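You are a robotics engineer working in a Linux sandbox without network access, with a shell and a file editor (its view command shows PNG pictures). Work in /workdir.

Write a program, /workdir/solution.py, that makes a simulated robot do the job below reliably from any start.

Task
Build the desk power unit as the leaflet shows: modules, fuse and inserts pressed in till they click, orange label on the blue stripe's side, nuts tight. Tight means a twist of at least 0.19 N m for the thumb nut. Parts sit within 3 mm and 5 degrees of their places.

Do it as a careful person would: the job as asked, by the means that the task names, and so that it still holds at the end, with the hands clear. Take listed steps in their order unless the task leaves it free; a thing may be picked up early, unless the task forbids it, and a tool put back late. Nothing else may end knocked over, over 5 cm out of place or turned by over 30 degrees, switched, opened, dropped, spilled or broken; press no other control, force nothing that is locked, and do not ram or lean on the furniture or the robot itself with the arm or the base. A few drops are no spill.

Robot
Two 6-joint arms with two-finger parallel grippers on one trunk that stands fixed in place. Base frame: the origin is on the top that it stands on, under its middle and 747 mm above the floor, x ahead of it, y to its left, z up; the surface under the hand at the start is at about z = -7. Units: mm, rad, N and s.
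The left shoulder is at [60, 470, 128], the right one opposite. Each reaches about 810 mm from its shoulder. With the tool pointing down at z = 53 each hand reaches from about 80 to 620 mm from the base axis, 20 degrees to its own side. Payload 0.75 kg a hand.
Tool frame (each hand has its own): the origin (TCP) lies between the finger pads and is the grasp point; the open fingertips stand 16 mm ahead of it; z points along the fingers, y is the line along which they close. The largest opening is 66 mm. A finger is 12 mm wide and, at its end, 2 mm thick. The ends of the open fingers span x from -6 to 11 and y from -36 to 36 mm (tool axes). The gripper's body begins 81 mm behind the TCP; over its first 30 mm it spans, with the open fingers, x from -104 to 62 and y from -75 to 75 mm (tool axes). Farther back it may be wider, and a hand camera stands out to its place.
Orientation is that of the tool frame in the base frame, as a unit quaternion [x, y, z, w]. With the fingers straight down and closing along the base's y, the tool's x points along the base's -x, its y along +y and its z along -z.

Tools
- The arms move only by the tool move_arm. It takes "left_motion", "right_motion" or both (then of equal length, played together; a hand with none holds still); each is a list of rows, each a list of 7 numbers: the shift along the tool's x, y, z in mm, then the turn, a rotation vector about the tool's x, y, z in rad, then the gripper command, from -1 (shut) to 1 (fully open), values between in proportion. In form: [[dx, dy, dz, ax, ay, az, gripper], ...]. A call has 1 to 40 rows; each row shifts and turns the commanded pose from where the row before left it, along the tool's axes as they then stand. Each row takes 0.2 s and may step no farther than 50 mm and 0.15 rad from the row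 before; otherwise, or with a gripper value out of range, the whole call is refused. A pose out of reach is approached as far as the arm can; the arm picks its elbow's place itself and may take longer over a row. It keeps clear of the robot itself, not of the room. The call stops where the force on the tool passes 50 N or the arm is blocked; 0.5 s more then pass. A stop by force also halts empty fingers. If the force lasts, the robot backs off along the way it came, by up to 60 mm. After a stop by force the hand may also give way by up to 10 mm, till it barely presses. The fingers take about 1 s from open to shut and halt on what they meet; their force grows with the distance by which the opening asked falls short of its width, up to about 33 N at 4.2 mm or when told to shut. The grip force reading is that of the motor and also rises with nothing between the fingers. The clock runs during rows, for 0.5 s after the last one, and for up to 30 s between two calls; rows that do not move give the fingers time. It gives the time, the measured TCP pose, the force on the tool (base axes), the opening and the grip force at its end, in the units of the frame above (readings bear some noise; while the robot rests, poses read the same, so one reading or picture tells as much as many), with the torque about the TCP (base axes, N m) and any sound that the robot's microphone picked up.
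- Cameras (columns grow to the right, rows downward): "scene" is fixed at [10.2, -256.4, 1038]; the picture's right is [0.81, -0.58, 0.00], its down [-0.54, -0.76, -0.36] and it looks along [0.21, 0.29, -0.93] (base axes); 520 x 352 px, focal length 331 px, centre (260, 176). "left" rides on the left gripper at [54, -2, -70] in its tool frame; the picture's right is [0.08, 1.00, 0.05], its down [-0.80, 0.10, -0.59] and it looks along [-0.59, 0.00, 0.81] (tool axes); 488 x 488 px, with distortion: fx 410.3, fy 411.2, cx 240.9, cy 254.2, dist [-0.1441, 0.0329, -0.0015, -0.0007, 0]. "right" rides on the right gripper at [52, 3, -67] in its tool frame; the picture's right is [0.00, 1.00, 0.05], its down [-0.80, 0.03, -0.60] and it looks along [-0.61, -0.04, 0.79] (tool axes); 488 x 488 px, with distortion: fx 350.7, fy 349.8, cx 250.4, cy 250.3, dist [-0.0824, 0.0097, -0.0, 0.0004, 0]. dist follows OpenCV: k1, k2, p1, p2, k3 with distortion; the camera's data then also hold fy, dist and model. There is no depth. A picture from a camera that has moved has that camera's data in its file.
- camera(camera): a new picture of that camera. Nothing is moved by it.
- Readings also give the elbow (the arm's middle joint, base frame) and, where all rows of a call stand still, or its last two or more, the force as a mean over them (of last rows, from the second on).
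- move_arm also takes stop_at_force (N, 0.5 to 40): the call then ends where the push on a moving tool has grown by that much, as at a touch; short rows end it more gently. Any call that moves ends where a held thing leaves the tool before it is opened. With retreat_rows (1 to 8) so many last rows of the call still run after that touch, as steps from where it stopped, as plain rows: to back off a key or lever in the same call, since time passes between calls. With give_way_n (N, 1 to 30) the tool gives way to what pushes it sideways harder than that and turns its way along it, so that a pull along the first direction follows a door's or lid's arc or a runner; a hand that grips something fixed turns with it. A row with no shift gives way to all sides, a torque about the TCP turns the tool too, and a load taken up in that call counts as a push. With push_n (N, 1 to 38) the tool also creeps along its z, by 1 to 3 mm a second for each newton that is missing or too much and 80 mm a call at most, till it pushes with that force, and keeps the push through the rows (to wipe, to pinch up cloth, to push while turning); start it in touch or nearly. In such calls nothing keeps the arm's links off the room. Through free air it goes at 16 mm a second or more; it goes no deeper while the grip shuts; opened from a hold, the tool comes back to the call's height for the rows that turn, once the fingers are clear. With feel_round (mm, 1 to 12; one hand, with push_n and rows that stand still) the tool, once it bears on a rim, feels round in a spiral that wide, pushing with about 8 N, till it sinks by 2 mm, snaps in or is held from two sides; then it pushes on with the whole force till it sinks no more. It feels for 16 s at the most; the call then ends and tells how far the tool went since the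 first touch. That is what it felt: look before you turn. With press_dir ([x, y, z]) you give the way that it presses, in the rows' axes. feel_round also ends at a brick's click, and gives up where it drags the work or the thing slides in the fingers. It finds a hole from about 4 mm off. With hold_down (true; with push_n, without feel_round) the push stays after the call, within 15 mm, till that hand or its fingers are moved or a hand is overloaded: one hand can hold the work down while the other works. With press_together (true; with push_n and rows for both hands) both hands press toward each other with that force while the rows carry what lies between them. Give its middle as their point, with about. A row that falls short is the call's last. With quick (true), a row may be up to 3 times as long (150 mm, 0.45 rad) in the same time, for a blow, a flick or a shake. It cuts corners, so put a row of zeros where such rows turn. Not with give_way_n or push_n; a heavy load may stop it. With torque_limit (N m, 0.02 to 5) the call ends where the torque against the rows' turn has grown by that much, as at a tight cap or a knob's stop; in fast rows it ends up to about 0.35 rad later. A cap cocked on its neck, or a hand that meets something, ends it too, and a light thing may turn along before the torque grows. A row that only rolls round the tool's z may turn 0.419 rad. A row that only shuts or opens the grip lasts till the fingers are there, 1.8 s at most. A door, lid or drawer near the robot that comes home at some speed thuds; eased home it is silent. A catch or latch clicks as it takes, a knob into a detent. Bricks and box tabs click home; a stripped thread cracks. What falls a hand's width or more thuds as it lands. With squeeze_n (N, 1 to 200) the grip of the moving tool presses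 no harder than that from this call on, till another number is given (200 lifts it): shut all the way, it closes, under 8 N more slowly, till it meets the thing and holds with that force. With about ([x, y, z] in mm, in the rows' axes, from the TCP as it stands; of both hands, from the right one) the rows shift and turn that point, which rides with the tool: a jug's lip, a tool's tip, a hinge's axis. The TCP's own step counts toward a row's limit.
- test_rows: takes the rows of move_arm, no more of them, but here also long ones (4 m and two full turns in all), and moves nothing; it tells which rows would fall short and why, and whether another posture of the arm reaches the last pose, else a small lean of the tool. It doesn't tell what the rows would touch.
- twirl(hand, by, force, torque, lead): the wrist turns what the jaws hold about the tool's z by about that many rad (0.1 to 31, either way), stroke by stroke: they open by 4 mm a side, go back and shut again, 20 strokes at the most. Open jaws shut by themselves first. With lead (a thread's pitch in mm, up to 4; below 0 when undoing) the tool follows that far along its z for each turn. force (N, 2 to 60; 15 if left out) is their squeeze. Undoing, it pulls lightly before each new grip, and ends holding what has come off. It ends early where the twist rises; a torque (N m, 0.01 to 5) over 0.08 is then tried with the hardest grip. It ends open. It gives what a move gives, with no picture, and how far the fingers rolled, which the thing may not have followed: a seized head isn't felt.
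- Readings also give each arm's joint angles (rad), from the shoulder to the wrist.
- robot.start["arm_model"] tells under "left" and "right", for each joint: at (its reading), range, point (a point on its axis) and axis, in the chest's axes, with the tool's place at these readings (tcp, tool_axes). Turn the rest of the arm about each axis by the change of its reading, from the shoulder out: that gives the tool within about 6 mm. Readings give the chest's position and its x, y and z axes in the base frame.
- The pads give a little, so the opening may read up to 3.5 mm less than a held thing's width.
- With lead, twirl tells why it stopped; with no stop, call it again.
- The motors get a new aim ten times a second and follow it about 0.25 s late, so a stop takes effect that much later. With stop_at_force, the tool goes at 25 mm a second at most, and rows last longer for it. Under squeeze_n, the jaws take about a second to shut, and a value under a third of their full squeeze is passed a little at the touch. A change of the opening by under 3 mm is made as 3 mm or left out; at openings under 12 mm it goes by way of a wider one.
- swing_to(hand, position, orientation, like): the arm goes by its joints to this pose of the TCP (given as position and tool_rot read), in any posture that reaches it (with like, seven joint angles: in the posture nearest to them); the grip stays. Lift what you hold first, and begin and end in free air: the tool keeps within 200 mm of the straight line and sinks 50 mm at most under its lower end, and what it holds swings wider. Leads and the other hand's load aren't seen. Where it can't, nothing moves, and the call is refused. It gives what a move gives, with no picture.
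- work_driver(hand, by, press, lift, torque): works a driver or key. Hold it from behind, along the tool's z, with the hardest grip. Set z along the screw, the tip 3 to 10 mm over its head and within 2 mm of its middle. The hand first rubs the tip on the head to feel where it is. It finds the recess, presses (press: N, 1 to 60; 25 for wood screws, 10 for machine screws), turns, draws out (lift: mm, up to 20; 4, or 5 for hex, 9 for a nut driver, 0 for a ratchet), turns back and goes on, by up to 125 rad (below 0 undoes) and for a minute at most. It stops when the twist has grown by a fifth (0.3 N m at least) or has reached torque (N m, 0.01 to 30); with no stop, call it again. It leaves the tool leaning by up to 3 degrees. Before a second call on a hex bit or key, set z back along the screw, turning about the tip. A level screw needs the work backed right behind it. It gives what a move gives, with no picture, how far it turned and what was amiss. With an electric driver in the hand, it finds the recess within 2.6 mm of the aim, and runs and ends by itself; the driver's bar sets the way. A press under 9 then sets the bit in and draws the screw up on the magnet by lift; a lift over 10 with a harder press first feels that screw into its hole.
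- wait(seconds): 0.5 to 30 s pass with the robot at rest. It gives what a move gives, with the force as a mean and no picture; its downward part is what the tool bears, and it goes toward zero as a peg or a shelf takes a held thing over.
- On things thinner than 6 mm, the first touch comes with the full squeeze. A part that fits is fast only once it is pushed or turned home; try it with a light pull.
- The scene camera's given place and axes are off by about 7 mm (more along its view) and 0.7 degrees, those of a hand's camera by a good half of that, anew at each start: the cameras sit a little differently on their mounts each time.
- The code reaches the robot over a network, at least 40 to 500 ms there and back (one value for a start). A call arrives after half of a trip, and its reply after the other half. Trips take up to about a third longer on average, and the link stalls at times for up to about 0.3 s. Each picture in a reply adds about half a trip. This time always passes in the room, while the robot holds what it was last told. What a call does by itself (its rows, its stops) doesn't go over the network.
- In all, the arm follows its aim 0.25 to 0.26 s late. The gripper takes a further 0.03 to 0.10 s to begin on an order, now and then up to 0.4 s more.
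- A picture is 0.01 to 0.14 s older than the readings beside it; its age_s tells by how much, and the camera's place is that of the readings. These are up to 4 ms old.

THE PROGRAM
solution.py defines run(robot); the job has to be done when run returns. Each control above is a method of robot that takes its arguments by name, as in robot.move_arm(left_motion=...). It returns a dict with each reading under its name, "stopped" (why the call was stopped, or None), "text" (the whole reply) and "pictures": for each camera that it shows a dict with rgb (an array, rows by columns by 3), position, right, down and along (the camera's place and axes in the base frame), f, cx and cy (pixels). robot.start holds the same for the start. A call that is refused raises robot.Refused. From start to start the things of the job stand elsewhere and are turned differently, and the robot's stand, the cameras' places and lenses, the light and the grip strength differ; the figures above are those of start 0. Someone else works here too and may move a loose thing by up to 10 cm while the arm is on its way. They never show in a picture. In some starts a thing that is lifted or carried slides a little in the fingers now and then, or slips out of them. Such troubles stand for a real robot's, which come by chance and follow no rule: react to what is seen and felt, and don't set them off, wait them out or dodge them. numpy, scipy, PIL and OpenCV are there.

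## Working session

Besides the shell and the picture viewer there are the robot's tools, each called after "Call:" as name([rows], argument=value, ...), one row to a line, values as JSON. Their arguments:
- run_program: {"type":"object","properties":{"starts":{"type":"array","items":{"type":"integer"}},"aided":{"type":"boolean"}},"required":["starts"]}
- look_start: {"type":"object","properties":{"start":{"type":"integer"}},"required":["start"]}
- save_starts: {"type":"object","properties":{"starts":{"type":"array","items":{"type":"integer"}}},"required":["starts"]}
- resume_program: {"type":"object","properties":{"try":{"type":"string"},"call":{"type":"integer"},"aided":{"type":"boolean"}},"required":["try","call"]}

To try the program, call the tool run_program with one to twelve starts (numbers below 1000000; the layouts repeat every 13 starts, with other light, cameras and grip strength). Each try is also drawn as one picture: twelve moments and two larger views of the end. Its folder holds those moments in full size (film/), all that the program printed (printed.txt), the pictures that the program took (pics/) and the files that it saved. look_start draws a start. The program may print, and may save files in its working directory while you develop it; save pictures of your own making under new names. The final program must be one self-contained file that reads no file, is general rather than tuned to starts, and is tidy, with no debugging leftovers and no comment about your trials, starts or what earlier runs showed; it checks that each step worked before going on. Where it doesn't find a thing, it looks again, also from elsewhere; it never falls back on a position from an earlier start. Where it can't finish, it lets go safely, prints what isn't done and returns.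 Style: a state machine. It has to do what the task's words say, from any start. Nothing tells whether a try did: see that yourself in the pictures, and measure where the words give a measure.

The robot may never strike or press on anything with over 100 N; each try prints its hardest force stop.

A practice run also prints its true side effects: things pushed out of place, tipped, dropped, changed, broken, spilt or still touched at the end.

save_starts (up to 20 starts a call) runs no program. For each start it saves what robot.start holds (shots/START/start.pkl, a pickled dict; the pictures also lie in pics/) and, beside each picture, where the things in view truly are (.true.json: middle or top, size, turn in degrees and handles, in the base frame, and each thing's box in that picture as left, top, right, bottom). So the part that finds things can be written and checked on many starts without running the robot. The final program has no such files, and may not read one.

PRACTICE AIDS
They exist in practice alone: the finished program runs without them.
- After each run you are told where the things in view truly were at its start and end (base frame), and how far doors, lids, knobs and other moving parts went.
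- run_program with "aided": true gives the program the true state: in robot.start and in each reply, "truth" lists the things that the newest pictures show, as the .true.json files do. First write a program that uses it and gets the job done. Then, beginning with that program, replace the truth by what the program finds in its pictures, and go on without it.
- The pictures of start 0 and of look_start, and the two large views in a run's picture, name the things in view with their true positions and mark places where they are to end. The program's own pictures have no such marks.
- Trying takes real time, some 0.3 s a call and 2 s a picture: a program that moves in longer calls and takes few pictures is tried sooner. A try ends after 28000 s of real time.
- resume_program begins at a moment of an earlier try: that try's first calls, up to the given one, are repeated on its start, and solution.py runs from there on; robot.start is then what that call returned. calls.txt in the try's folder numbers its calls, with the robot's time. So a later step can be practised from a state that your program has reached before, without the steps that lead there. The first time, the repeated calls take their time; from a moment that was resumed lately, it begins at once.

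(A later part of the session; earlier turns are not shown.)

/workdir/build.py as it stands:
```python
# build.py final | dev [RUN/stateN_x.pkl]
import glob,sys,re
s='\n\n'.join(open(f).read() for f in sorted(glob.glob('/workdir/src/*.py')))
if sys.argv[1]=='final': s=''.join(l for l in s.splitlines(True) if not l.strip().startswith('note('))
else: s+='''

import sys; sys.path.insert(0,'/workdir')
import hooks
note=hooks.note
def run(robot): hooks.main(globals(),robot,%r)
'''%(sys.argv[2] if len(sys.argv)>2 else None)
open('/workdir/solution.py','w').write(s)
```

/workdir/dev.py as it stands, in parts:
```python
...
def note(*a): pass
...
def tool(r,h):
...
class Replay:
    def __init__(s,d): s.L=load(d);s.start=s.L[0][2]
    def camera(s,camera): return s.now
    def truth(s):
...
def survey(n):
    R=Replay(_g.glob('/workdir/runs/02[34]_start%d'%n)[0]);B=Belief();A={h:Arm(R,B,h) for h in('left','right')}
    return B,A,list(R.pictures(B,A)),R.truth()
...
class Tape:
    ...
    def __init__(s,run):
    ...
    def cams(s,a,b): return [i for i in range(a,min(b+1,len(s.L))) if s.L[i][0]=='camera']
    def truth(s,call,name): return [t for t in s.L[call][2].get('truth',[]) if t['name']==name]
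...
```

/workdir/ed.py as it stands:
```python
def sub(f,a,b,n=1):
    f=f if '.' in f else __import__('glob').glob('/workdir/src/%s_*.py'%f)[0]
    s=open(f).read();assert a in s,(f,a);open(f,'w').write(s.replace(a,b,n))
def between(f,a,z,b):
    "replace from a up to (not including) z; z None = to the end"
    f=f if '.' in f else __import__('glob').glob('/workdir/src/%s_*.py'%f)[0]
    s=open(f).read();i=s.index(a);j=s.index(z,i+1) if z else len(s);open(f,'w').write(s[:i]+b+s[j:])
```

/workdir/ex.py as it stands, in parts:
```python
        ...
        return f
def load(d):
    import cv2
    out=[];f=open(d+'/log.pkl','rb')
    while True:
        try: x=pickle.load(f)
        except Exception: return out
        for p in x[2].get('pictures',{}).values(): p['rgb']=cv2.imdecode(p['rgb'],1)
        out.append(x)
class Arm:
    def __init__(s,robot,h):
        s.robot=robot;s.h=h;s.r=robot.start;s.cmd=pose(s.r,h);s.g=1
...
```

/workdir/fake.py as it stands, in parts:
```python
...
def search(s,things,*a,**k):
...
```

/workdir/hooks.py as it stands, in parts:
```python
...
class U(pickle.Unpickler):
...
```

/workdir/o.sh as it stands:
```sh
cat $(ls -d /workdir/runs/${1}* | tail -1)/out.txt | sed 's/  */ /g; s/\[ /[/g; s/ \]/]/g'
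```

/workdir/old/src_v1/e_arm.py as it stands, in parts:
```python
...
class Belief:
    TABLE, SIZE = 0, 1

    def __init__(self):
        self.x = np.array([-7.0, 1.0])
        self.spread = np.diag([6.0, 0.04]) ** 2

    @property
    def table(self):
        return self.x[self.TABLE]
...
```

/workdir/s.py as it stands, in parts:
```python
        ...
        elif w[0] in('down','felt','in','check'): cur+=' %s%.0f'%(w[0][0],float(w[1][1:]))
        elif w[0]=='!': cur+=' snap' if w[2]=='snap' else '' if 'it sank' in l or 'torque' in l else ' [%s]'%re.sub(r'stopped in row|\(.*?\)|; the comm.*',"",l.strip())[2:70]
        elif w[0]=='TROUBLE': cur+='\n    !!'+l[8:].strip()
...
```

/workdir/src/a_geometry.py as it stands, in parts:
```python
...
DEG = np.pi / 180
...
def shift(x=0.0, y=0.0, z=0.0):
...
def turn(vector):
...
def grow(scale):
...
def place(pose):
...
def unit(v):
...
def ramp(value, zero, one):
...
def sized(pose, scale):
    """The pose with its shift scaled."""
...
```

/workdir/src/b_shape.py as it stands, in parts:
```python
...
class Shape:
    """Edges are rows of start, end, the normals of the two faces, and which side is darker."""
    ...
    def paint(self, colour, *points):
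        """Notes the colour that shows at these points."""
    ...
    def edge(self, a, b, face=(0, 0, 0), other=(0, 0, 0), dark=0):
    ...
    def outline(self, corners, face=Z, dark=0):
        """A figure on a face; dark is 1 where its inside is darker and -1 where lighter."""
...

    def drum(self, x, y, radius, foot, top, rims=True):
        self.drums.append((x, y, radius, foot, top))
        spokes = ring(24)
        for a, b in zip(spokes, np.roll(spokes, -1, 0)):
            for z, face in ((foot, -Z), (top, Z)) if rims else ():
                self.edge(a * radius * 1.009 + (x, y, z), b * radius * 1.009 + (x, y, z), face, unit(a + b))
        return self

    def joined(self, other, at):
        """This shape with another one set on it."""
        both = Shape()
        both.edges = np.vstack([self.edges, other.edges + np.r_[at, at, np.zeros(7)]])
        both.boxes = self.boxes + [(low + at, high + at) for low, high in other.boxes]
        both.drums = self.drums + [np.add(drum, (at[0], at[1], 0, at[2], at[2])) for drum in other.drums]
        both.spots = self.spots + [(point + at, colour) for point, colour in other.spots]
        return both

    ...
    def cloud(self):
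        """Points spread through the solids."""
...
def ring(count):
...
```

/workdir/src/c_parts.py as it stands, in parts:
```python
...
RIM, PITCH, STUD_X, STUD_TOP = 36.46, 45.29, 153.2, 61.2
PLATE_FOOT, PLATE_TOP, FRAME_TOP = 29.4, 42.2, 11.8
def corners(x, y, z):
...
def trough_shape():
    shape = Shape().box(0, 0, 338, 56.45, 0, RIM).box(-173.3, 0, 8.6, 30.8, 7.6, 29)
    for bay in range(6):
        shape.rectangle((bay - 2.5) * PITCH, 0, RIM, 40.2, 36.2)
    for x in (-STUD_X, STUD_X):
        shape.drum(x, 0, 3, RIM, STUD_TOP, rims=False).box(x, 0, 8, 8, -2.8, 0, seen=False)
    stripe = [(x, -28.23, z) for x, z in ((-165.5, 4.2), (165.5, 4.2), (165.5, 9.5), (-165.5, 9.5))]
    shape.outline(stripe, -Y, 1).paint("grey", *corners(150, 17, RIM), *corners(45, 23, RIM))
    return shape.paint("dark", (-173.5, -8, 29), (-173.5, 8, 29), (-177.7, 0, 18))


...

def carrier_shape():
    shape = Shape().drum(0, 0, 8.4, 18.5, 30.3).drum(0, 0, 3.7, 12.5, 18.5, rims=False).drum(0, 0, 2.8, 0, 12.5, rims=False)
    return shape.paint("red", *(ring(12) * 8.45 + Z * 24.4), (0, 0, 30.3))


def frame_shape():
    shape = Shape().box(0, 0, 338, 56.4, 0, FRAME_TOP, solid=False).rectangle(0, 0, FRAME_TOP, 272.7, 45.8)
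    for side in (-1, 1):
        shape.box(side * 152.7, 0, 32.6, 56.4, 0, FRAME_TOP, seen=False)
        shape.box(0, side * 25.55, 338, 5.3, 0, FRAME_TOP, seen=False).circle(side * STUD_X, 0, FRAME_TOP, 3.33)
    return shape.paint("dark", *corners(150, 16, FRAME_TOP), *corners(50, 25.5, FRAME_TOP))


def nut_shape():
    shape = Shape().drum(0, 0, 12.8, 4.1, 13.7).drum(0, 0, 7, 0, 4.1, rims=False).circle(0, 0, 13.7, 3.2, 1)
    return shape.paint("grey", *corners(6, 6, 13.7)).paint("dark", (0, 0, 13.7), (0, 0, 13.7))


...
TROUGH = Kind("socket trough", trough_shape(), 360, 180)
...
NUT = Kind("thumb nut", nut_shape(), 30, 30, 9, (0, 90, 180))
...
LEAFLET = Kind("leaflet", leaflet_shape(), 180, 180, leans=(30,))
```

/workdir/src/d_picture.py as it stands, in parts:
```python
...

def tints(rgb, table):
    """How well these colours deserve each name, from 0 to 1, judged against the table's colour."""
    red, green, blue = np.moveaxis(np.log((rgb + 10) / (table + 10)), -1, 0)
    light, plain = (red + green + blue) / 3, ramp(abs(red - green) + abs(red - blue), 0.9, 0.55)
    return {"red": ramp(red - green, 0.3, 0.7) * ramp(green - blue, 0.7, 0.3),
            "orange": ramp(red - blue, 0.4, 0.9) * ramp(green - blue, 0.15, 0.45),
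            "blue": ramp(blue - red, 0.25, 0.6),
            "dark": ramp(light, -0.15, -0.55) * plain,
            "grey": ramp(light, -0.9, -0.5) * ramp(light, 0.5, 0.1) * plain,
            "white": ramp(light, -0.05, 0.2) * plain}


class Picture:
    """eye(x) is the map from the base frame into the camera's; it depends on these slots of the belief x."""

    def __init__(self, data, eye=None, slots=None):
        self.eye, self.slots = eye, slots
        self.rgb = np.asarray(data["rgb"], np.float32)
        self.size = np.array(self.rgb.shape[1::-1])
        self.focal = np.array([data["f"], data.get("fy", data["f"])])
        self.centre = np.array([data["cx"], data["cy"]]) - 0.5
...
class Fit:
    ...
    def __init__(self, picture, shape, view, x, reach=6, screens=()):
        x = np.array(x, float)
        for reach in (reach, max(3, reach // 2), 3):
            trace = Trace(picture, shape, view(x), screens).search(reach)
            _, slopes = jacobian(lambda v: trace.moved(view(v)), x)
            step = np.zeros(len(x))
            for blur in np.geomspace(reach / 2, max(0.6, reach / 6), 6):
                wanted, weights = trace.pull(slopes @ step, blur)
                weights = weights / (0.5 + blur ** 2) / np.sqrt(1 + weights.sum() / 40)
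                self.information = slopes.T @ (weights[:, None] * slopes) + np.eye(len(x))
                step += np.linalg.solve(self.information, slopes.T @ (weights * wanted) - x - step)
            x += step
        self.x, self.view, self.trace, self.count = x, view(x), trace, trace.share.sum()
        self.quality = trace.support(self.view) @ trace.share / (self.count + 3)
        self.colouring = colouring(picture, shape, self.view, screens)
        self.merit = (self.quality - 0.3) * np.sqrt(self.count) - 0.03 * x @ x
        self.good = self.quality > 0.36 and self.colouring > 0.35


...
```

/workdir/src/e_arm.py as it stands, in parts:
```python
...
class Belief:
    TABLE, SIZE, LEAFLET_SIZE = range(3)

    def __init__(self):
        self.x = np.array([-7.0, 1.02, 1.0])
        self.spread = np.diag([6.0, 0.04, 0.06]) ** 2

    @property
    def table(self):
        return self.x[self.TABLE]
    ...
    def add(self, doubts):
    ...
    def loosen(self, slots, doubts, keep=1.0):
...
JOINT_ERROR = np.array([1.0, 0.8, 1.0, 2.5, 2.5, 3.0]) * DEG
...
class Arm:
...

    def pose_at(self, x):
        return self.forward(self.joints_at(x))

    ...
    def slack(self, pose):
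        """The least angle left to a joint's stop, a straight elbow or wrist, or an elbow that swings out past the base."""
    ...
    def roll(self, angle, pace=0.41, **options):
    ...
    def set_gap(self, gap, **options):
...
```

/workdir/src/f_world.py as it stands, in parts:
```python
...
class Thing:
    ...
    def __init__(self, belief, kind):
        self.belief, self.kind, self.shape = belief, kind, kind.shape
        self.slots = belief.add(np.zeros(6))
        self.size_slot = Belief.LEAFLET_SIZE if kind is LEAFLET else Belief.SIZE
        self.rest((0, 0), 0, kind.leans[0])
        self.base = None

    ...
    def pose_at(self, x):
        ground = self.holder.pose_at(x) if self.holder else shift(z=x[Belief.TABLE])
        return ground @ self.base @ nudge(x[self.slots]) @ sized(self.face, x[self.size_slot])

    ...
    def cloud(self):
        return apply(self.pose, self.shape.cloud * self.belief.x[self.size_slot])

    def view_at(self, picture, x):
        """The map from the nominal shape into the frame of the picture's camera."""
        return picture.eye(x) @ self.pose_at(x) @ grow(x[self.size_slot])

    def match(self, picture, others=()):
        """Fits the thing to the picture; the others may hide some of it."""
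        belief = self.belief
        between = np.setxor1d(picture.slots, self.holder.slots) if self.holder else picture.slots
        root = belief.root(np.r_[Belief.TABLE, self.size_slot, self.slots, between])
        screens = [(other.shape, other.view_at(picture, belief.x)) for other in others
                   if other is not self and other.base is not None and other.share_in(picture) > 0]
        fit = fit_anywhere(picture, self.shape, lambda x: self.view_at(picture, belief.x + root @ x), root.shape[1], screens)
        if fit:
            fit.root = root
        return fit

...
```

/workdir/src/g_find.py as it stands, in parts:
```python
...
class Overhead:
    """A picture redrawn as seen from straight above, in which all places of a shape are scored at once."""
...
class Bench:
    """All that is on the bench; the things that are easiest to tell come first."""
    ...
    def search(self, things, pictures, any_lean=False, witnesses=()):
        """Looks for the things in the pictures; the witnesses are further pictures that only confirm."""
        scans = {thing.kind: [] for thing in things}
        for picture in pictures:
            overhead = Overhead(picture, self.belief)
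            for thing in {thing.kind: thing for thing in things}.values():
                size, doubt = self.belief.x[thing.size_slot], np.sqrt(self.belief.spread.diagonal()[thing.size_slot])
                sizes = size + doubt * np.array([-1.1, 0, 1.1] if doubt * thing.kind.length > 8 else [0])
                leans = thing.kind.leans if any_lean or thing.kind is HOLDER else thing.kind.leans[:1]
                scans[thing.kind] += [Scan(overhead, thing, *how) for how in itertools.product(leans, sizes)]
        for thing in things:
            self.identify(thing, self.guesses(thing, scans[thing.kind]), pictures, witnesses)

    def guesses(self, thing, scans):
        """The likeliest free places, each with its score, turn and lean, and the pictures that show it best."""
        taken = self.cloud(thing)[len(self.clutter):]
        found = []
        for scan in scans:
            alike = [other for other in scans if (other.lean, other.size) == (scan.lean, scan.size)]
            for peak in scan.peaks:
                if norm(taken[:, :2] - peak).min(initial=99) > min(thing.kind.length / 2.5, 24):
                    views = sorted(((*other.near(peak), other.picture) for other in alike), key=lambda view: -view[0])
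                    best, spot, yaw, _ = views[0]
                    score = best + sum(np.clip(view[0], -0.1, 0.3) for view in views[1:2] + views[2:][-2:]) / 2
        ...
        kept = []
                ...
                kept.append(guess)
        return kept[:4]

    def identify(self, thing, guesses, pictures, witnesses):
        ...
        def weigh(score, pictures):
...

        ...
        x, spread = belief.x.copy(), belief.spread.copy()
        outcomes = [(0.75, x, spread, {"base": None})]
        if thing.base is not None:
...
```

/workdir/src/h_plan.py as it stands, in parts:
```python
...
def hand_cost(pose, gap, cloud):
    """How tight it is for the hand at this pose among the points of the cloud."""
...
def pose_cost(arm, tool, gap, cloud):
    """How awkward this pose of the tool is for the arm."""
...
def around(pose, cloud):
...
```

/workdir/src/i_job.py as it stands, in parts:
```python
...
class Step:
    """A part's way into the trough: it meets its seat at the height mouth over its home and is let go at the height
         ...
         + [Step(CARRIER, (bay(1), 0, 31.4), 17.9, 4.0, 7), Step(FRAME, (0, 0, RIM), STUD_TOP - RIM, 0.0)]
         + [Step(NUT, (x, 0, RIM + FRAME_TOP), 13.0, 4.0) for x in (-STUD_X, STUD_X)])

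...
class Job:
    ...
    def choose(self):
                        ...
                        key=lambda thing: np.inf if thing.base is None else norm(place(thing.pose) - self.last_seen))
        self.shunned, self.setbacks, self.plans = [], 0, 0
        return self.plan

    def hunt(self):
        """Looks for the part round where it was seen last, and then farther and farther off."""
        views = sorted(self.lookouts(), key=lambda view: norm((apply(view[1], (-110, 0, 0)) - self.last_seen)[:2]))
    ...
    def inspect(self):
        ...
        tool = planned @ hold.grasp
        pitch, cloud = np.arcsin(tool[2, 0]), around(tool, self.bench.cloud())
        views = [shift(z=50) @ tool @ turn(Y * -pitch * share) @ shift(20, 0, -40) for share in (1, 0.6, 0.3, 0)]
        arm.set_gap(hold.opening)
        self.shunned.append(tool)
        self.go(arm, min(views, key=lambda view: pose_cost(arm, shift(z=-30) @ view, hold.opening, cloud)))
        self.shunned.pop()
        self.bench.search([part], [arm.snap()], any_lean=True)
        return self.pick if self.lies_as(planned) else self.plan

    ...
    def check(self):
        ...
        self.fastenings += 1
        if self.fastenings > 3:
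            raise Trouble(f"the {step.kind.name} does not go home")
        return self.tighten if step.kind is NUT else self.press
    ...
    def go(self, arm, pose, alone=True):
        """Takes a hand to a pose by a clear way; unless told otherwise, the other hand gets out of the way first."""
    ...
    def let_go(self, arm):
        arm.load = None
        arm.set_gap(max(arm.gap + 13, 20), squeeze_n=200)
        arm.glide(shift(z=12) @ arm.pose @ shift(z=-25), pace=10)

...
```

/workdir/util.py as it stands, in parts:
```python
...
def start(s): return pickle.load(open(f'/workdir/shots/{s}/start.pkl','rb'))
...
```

View /workdir/v/m.png

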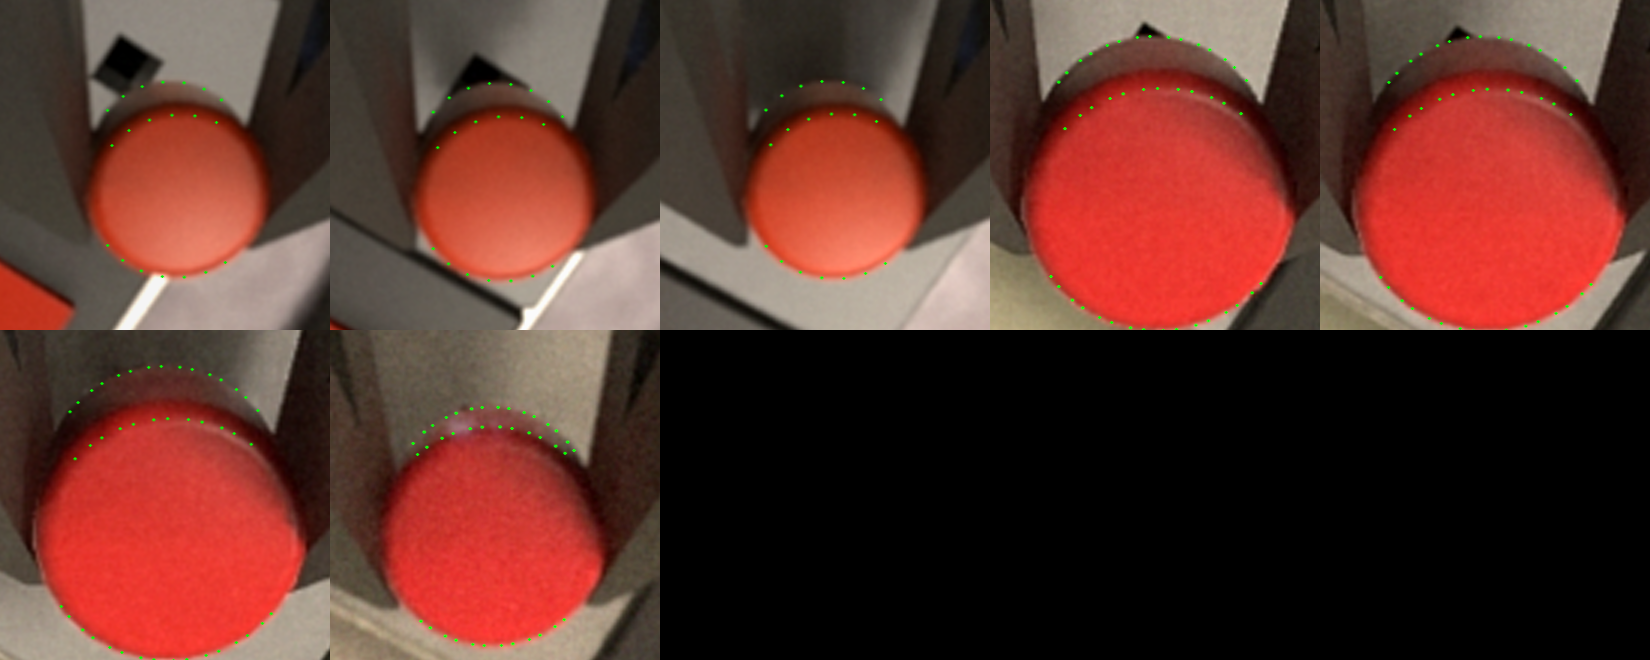

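```bash
cd /workdir && sh o.sh 025_start28 | sed -n '/choose data/,/== bring/p'; python tr.py 025_start28 'data' 222 226 v;  sh o.sh 025_start38 | sed -n '/choose socket/,/== bring/p' | head -16; sh o.sh 025_start38 | head -18
```

```text
== choose data module call 222 t403 cpu41
== plan data module call 222 t403 cpu41
 leg right pitch 15 cost 3.1 [128.4 106.1 44.] sq 0 
== inspect data module call 222 t403 cpu41
 ! 225 ['right hand out of reach, approached as far as the arm can: row 1 (row 1: the arm is stretched; short by 7.0 mm and 0.017 rad)']
TROUBLE the right hand did not get where it was sent
== recover data module call 225 t410 cpu41
 id | socket trough | 1.05@355,-15 y-99 l0 {0: 7.7, 180: 5.8} | 0.84@355,-15 y81 l0 | 0.75
 #229 socket tr q0.63 c0.90 x0.8 n203 
== plan data module call 229 t417 cpu42
 leg right pitch -15 cost 4.7 [122.9 108. 45.5] sq 0 
== inspect data module call 229 t417 cpu43
 id | data module | 1.30@117,101 y164 l0 | 1.25@125,106 y158 l0 | 0.86@126,102 y68 l84 
 #233 data modu q0.89 c0.78 x0.7 n156 
== pick data module call 233 t428 cpu44
 #235 data modu q0.79 c0.79 x0.9 n274 
gap 46.9 47.091966989283975 [0.2 0. 0.8 0. 0. 0.]
 #242 data modu q0.72 c0.71 x0.9 n280 
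== bring data module call 242 t443 cpu44
222   cam [('121 108 20', 161.0, 0)]
223 r 1 0 0 0 r0.00 g0.9 | 370 -37.9 88.9 | F 1 2 -5 T 0.01 gap 63.0  
224 r 19 36.4 271.1 -41.3 r1.79 g0.9 | 112.2 95.6 117.2 | F -1 2 -3 T 0.08 gap 63.0  
225 r 5 2.4 -0.5 -25.3 r-0.01 g0.9 | 112.1 95.6 117.2 | F 1 2 -4 T 0.05 gap 63.0  
226 r 1 0 0 0 r0.00 g1.0 squeeze_n | 111.8 95.2 117.1 | F 1 -2 -4 T -0.03 gap 66.1  
== choose socket module call 160 t298 cpu38
== plan socket module call 160 t298 cpu38
 leg left pitch 0 cost 2.0 [138.2 -87.3 42.3] sq 0 
== inspect socket module call 160 t298 cpu38
 id | socket module | 1.48@133,-86 y46 l0 | 1.46@137,-89 y47 l0 | 1.02@139,-92 y-129 l84 
 #163 socket mo q0.89 c1.00 x0.5 n124 
== pick socket module call 163 t305 cpu39
 #165 socket mo q0.03 c0.50 x0.3 n196 BAD
== plan socket module call 166 t310 cpu39
 leg left pitch 0 cost 2.0 [138.2 -87.5 42.4] sq 0 
== inspect socket module call 166 t310 cpu39
 id | socket module | 1.31@86,-174 y46 l0 | 0.75 | 0.00@133,-86 y46 l0 
 #169 socket mo q0.90 c1.00 x0.5 n53 
== plan socket module call 169 t314 cpu39
 leg right pitch 15 cost 2.7 [89.9 -171.6 41.2] sq 0 
== inspect socket module call 169 t314 cpu40
== survey switch module call 0 t0 cpu0
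 id | cover frame | 1.22@241,60 y95 l0 | 0.75 | 0.72@66,-440 y95 l0 
 id | socket trough | 1.12@336,55 y-88 l0 {0: 49.6, 180: 39.9} | 0.86@336,-25 y-88 l0 | 0.75
 id | leaflet | 1.38@546,-35 y-174 l30 | 1.22@586,-30 y-175 l30 | 0.75
 id | parts holder | 1.35@397,-290 y164 l0 | 1.32@403,-268 y167 l0 | 0.75
 id | switch module | 1.30@299,-245 y-16 l0 {0: 14.3, 180: 14.6} | 0.75
 id | data module | 1.47@287,358 y-65 l0 | 0.75
 id | charger module | 1.36@350,485 y65 l0 | 0.75
 id | socket module | 1.40@133,-86 y46 l0 | 1.33@466,354 y81 l0 | 0.75
 id | socket module | 1.33@466,354 y81 l0 | 0.75
 id | fuse module | 1.25@483,444 y106 l0 {0: 11.6, 90: 12.3} | 0.75
 id | network insert | 1.33@417,20 y-31 l85 {0: 11.2, 90: 9.4, 180: 10.7, 270: 9.5} | 1.22@464,-367 y109 l85 | 0.99@417,20 y148 l85 
 id | network insert | 1.20@464,-367 y109 l85 {0: 8.5, 90: 6.6, 180: 8.1, 270: 6.6} | 0.99@464,-367 y-70 l85 | 0.80@464,-367 y-160 l85 
 id | fuse carrier | 1.19@472,-322 y0 l91 | 0.99@472,-322 y180 l91 | 0.92@472,-322 y90 l91 
 id | thumb nut | 1.17@328,-386 y0 l0 | 1.16@142,118 y0 l0 | 0.75
 id | thumb nut | 1.16@142,118 y0 l0 | 0.75
== choose switch module call 43 t69 cpu29
== plan switch module call 43 t69 cpu29
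```

```bash
cd /workdir && python - <<'E'
from ed import *
# colours
between('d','def tints(','class Picture','''def tints(rgb, table):
    """How well these colours deserve each name, from 0 to 1, judged against the table's colour."""
    shades = np.moveaxis((rgb + 10) / (table + 10), -1, 0)
    red, green, blue = np.log(shades)
    yellow = (shades[1] - shades[2]) / np.maximum(shades[0] - shades[2], 0.01)
    light, plain = (red + green + blue) / 3, ramp(abs(red - green) + abs(red - blue), 0.9, 0.55)
    return {"red": ramp(red - green, 0.3, 0.7) * ramp(yellow, 0.4, 0.24),
            "orange": ramp(red - blue, 0.4, 0.9) * ramp(yellow, 0.12, 0.28),
            "blue": ramp(blue - red, 0.25, 0.6),
            "dark": ramp(light, -0.15, -0.55) * plain,
            "grey": ramp(light, -0.9, -0.5) * ramp(light, 0.5, 0.1) * plain,
            "metal": ramp(light, -1.1, -0.6) * plain,
            "white": ramp(light, -0.05, 0.2) * plain}


''')
sub('d','self.good = self.quality > 0.36 and self.colouring > 0.35','self.good = self.quality + 0.6 * min(self.colouring, 0.4) > 0.6')
sub('c','shape.outline(stripe, -Y, 1).paint("grey"','shape.outline(stripe, -Y, 1).paint("metal"')
sub('c','return shape.paint("grey", *corners(6, 6, 13.7))','return shape.paint("metal", *corners(6, 6, 13.7))')
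between('c','def carrier_shape','def frame_shape','''def carrier_shape():
    shape = Shape().drum(0, 0, 8.1, 18.1, 29.5, rounded=True)
    shape.drum(0, 0, 3.7, 12.5, 18.1, rims=False).drum(0, 0, 2.8, 0, 12.5, rims=False)
    return shape.paint("red", *(ring(12) * 8.15 + Z * 24), *corners(3, 3, 29.5))


''')
between('b','    def drum(','    def joined','''    def drum(self, x, y, radius, foot, top, rims=True, rounded=False):
        """A rounded upper rim shows only where it is the outline."""
        self.drums.append((x, y, radius, foot, top))
        spokes = ring(24) * radius * 1.009
        for a, b in zip(spokes, np.roll(spokes, -1, 0)) if rims else ():
            out = unit(a + b)
            self.edge(a + (x, y, foot), b + (x, y, foot), -Z, out)
            self.edge(a + (x, y, top), b + (x, y, top), *((0.5 * out - Z, -out) if rounded else (Z, out)))
        return self

''')
# own size
sub('e','TABLE, SIZE, LEAFLET_SIZE = range(3)','TABLE, SIZE = 0, 1')
sub('e','[-7.0, 1.02, 1.0]','[-7.0, 1.02]');sub('e','[6.0, 0.04, 0.06]','[6.0, 0.04]')
sub('f','self.size_slot = Belief.LEAFLET_SIZE if kind is LEAFLET else Belief.SIZE','self.size_slots = np.r_[Belief.SIZE, belief.add([0.07 if kind is LEAFLET else 0.2 / kind.length])]')
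sub('f','sized(self.face, x[self.size_slot])','sized(self.face, self.size_at(x))')
sub('f','    def pose_at(self, x):','''    def size_at(self, x):
        return x[self.size_slots].sum()

    def pose_at(self, x):''')
sub('f','self.belief.x[self.size_slot]','self.size_at(self.belief.x)')
sub('f','grow(x[self.size_slot])','grow(self.size_at(x))')
sub('f','Belief.TABLE, self.size_slot, ','Belief.TABLE, self.size_slots, ')
sub('g','size, doubt = self.belief.x[thing.size_slot], np.sqrt(self.belief.spread.diagonal()[thing.size_slot])','size, doubt = thing.size_at(self.belief.x), np.sqrt(self.belief.spread.diagonal()[thing.size_slots].sum())')
# job
sub('i','Step(NUT, (x, 0, RIM + FRAME_TOP), 13.0, 4.0)','Step(NUT, (x, 0, RIM + FRAME_TOP), 13.5, 6.8)')
between('i','        pitch, cloud = np.arcsin','        arm.set_gap(hold.opening)','''        pitch, cloud = np.arcsin(tool[2, 0]), around(tool, self.bench.cloud())
        inward = unit((arm.shoulder - place(tool)) * (1, 1, 0))
        views = []
        for share, pull, rise in itertools.product((1, 0.6, 0.3, 0), (0, 15, -15, 30), (50, 30)):
            view = shift(*inward * pull + Z * rise) @ tool @ turn(Y * -pitch * share) @ shift(20, 0, -40)
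            cost = hand_cost(view, hold.opening, cloud + Z * 20) + 40 * max(0, 0.12 - arm.slack(view))
            views.append((cost + (abs(pull) - rise) / 50 - share / 2, view))
''')
sub('i','self.go(arm, min(views, key=lambda view: pose_cost(arm, shift(z=-30) @ view, hold.opening, cloud)))','self.go(arm, min(views, key=lambda view: view[0])[1])')
sub('i','''        arm.set_gap(max(arm.gap + 13, 20), squeeze_n=200)
''','''        if arm.grip == -1:
            arm.set_gap(max(arm.gap + 13, 20), squeeze_n=200)
''')
sub('i','''        if self.fastenings > 3:
''','''        if self.fastenings % 4 == 0:
''')
sub('g','''        return kept[:4]
''','''        if kept and thing.kind is TROUGH:
            score, spot, yaw, *rest = kept[0]
            kept[1:1] = [(score, spot + turn(Z * yaw)[:2, 0] * off, yaw, *rest) for off in (-PITCH, PITCH)]
        return kept[:4]
''')
sub('s.py',"' snap' if w[2]=='snap'","' snap' if 'snap' in w")
E
cat t_find.py; python build.py dev
```

```text
from dev import *
import sys,dev
N={}
def note(tag,o,out,g):
  if tag=='identify': N[o]=sorted([(int(100*x[0]),place(x[3]['base'])) for x in out[1:]],key=lambda x:-x[0])
dev.note=note
for n in map(int,sys.argv[1:]):
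    B,A,P,T=survey(n);W=Bench(B,A.values());t0=time.time()
    W.search(W.things[:3],P[-1:],witnesses=P[:-1]);t1=time.time();W.search(W.missing,P[:-1]);out=[]
    for o in W.things:
        C=[trest(t) for t in T if t['name']==o.kind.name];tag=o.kind.name[:3]+o.kind.name.split()[-1][0].upper()
        false=[w for w,p in N[o] if min(norm((c[0]-p)[:2]) for c in C)>40]
        s='%s%s'%(tag,N[o][0][0] if N[o] else '')+('/%d'%false[0] if false else '')
        if o.base is None: s+=' MISSING'
        else:
            st=o.base@nudge(B.x[o.slots]);c=min(C,key=lambda c:norm((c[0]-place(st))[:2]));d=norm((c[0]-place(st))[:2])
            e=wrap(yaw_of(st)+o.spin*DEG*(o.lean==0)-c[1],o.kind.period if o.lean==0 or o.kind is HOLDER else np.pi/2 if o.kind is CARRIER else 2*np.pi)/DEG
            if d>(14 if o.kind is not LEAFLET else 30) or (abs(e)>11 and o.kind is not NUT) or (o.lean and o.spin): s+='(d%.0f y%.0f s%d)'%(d,e,o.spin)
        out.append(s)
    print(n,'%.0f+%.0fs'%(t1-t0,time.time()-t1),'sz%+.3f'%(B.size-[t for t in T if t['name']=='cover frame'][0]['size'][0]/338),*out,flush=True)
```

```bash
cd /workdir && python - <<'E'
from ed import *
sub('g','outcomes = [(0.75, x, spread','outcomes = [(0.95 if witnesses else 0.75, x, spread')
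sub('dev.py',"R=Replay(_g.glob('/workdir/runs/02[34]_start%d'%n)[0]);","R=Replay(_g.glob('/workdir/runs/'+('023_start%d'%n if isinstance(n,int) else n))[0],not isinstance(n,int));")
sub('dev.py',"def __init__(s,d): s.L=load(d);","def __init__(s,d,first=False): s.L=load(d,first);")
sub('ex.py',"def load(d):","def load(d,first=False):")
sub('ex.py',"        out.append(x)\n","        out.append(x)\n        if first and x[1].get('camera')=='scene': return out\n")
sub('t_find.py',"for n in map(int,sys.argv[1:]):","for n in sys.argv[1:]:\n    n=int(n) if n.isdigit() else n")
sub('t_find.py',"def note(tag,o,out,g):","def note(tag,o,out,*g):")
E
(python t_find.py 13 14 15 16 17 18 025_start26 025_start27 > /tmp/a.txt &  python t_find.py 19 20 21 22 23 24 025_start28 025_start38 > /tmp/b.txt; wait); cat /tmp/a.txt /tmp/b.txt
```

```text
13 11+20s sz-0.012 covF136 socT125/105 leaL127/70(d32 y-0 s0) parH140 swiM130 datM104(d15 y-1 s0) chaM132 socM137 socM131 fusM101/73(d13 y89 s0) netI124 netI120 fusC111 thuN123 thuN93
14 11+23s sz-0.008 covF124 socT124/104 leaL139/72 parH138 swiM134 datM145 chaM136 socM142 socM139 fusM119/62 netI117 netI115 fusC120 thuN118 thuN99
15 8+19s sz-0.007 covF134 socT130/117 leaL147/45 parH135 swiM145 datM146 chaM134 socM143 socM136 fusM108/0(d6 y-90 s0) netI131 netI123/0 fusC127 thuN134/0 thuN108/0
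16 10+20s sz-0.000 covF129 socT130/113 leaL133/84 parH148 swiM145 datM147 chaM144 socM140 socM136 fusM119/0 netI133 netI122 fusC123/0 thuN128 thuN109/83
17 12+17s sz-0.002 covF130 socT126/113 leaL138/63 parH132/0 swiM131(d2 y180 s0) datM134 chaM137 socM138 socM125 fusM122/66 netI120 netI118 fusC119 thuN121 thuN101/0
18 11+21s sz-0.007 covF133 socT119/105 leaL135/65 parH140/108 swiM139 datM144 chaM145 socM138 socM135 fusM122/78 netI126/0 netI120/0 fusC124 thuN122 thuN114
025_start26 9+21s sz-0.005 covF116 socT134/112 leaL144/79 parH136 swiM135 datM136 chaM116 socM134 socM131 fusM114 netI122 netI112 fusC108 thuN111/0 thuN103/59
025_start27 10+70s sz-0.009 covF130/71 socT139/121 leaL142/71 parH146 swiM141 datM144 chaM139 socM139 socM137 fusM123 netI129 netI114 fusC110(d21 y4 s0) thuN133 thuN123
19 11+17s sz-0.004 covF135 socT131/114 leaL139/58 parH136 swiM137 datM137 chaM140 socM138 socM136 fusM116 netI118 netI99 fusC122(d5 y-12 s0) thuN123 thuN102/95
20 10+17s sz-0.002 covF127 socT130/110 leaL120/114 parH152 swiM129 datM143 chaM140 socM138 socM135 fusM123 netI126 netI121 fusC121/44 thuN125 thuN106
21 10+21s sz-0.003 covF131/109 socT134/117 leaL135/133 parH145 swiM136(d3 y180 s0) datM130 chaM138 socM139 socM138 fusM121 netI118 netI116 fusC117 thuN110/94 thuN107/94
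22 10+22s sz-0.009 covF127 socT134/115 leaL141/64 parH144 swiM143 datM147 chaM148 socM147 socM136 fusM127 netI125 netI120 fusC124 thuN123 thuN119
23 12+17s sz-0.014 covF129 socT132/117 leaL142/61 parH147 swiM144 datM137 chaM143 socM135 socM134 fusM127 netI116 netI99 fusC117 thuN126 thuN116
24 10+18s sz+0.004 covF136 socT131/112 leaL140/69 parH151 swiM138 datM140 chaM127 socM146 socM129 fusM138 netI124 netI112/0 fusC123/0 thuN119 thuN114
025_start28 11+21s sz-0.005 covF125 socT139/119 leaL149/61 parH145 swiM137 datM144 chaM131 socM137 socM136 fusM114 netI133/89 netI107/89 fusC120 thuN123 thuN113
025_start38 12+31s sz-0.022 covF121/70 socT114/109 leaL134/64 parH132/0(d15 y-0 s0) swiM130 datM145 chaM133 socM139 socM130 fusM118 netI114/76 netI108/55 fusC119 thuN130 thuN120(d14 y1 s0)
```

```bash
cd /workdir && python - <<'E'
from dev import *
for run in('025_start26','025_start27','025_start28','025_start38'):
    T=Tape(run);hooks.G=globals();hooks.R=T;t=[t for c in T.cams(0,50) for t in T.truth(c,'cover frame')][0]
    print(run,t['size'],'%.3f'%(t['size'][0]/338),'table %.1f'%(t['centre'][2]-t['size'][2]/2),[int(T.start['pictures'][h]['f']) for h in('left','right')])
    o=[]
    for n,_,p in T.states[::6]:
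        j=hooks.U(open(p,'rb')).load();o.append('%.3f/%.1f'%(j.belief.size,j.belief.table))
    print('  ',*o[:12]);print('  ',[j.belief.x[a.slots[:6]]/DEG for a in j.arms],np.sqrt(j.belief.spread.diagonal()[j.arms[0].slots[:6]])/DEG*10)
B,A,P,T=survey('025_start27');W=Bench(B,A.values());W.search(W.things[:3],P[-1:],witnesses=P[:-1])
print([t.kind.name for t in W.missing][:2],[(tuple(o.cells),round(o.cell,1)) for o in [Overhead(p,B) for p in P]])
E
```

```text
025_start26 [338.0, 57.0, 12.0] 1.000 table -7.0 [372, 333]
   0.996/-7.7 0.995/-7.5 0.995/-7.8 0.995/-8.4 0.994/-8.4 0.994/-8.2 0.994/-7.8 0.994/-7.6 0.994/-8.0 0.995/-8.1 0.995/-8.2
   [array([-0.7, -0.3,  1.2,  2.2,  0.8,  0.3]), array([-0.2,  0.1,  0.4,  0.7,  1.2, -0.9])] [1.2 1.8 2.7 1.7 2.4 2.3]
025_start27 [357.0, 60.0, 12.0] 1.056 table -5.0 [334, 326]
   1.044/-2.5 1.046/-3.4 1.046/-3.7 1.046/-4.2 1.046/-4.6
   [array([-0.1, -0.3,  0.7,  0.5, -1.4, -6.1]), array([-1.2, -0.2,  0.3,  3.5, -0.3, -2. ])] [1.2 2.2 4.5 1.7 3.8 2.4]
025_start28 [363.0, 61.0, 13.0] 1.074 table -2.5 [373, 345]
   1.070/-0.4 1.070/-2.9 1.070/-4.0 1.070/-4.1 1.068/-3.9 1.068/-3.9 1.068/-3.3 1.068/-2.8 1.068/-2.9 1.068/-2.8 1.068/-2.7 1.068/-2.5
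   [array([-0.6, -0.3,  0.6,  1.7, -1. ,  3.5]), array([-0.6, -0.5,  0.4,  2.2, -0.9,  2.2])] [0.9 1.6 2.4 1.2 1.9 1.7]
025_start38 [356.0, 60.0, 12.0] 1.053 table -9.0 [326, 409]
   1.039/-2.7 1.039/-5.0 1.039/-5.8 1.040/-5.8 1.041/-6.6 1.042/-6.4 1.042/-6.2 1.042/-6.6 1.043/-7.3 1.043/-8.2 1.044/-8.3 1.044/-8.3
   [array([-1.3, -1. ,  1.2,  3.9, -1.7,  0.9]), array([-0.8, -0.2,  0.2,  3.5, -1.2, -1.4])] [1.  1.5 2.1 1.2 1.8 1.7]
['socket trough', 'leaflet'] [((np.int64(252), np.int64(260)), np.float64(2.3)), ((np.int64(232), np.int64(264)), np.float64(2.3)), ((np.int64(240), np.int64(232)), np.float64(2.3)), ((np.int64(256), np.int64(208)), np.float64(2.3)), ((np.int64(244), np.int64(312)), np.float64(2.3)), ((np.int64(200), np.int64(296)), np.float64(2.3)), ((np.int64(260), np.int64(256)), np.float64(2.3)), ((np.int64(260), np.int64(256)), np.float64(2.3)), ((np.int64(244), np.int64(292)), np.float64(2.3)), ((np.int64(232), np.int64(260)), np.float64(2.3)), ((np.int64(232), np.int64(272)), np.float64(2.3)), ((np.int64(240), np.int64(276)), np.float64(2.4)), ((np.int64(244), np.int64(224)), np.float64(2.3)), ((np.int64(272), np.int64(200)), np.float64(2.3)), ((np.int64(256), np.int64(304)), np.float64(2.3)), ((np.int64(212), np.int64(304)), np.float64(2.3)), ((np.int64(252), np.int64(264)), np.float64(2.3)), ((np.int64(248), np.int64(268)), np.float64(2.3)), ((np.int64(248), np.int64(276)), np.float64(2.3)), ((np.int64(240), np.int64(280)), np.float64(2.3)), ((np.int64(176), np.int64(300)), np.float64(5.0))]
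```

```bash
cd /workdir && grep -n "JOINT_ERROR" src/i_job.py; python - <<'E'
from ed import *
sub('i','''        self.shunned, self.setbacks, self.plans = [], 0, 0
''','''        self.shunned, self.setbacks, self.plans = [], 0, 0
        self.belief.loosen([Belief.TABLE, Belief.SIZE], [1.5, 0.004])
        for arm in self.arms:
            self.belief.loosen(arm.slots[:6], JOINT_ERROR / 8)
''')
E
python build.py dev; python fake.py 19; tail -2 /tmp/fake_start19/out.txt
```

```text
== finish  call 622 t1004 cpu20
END left 0 cpu 20
```

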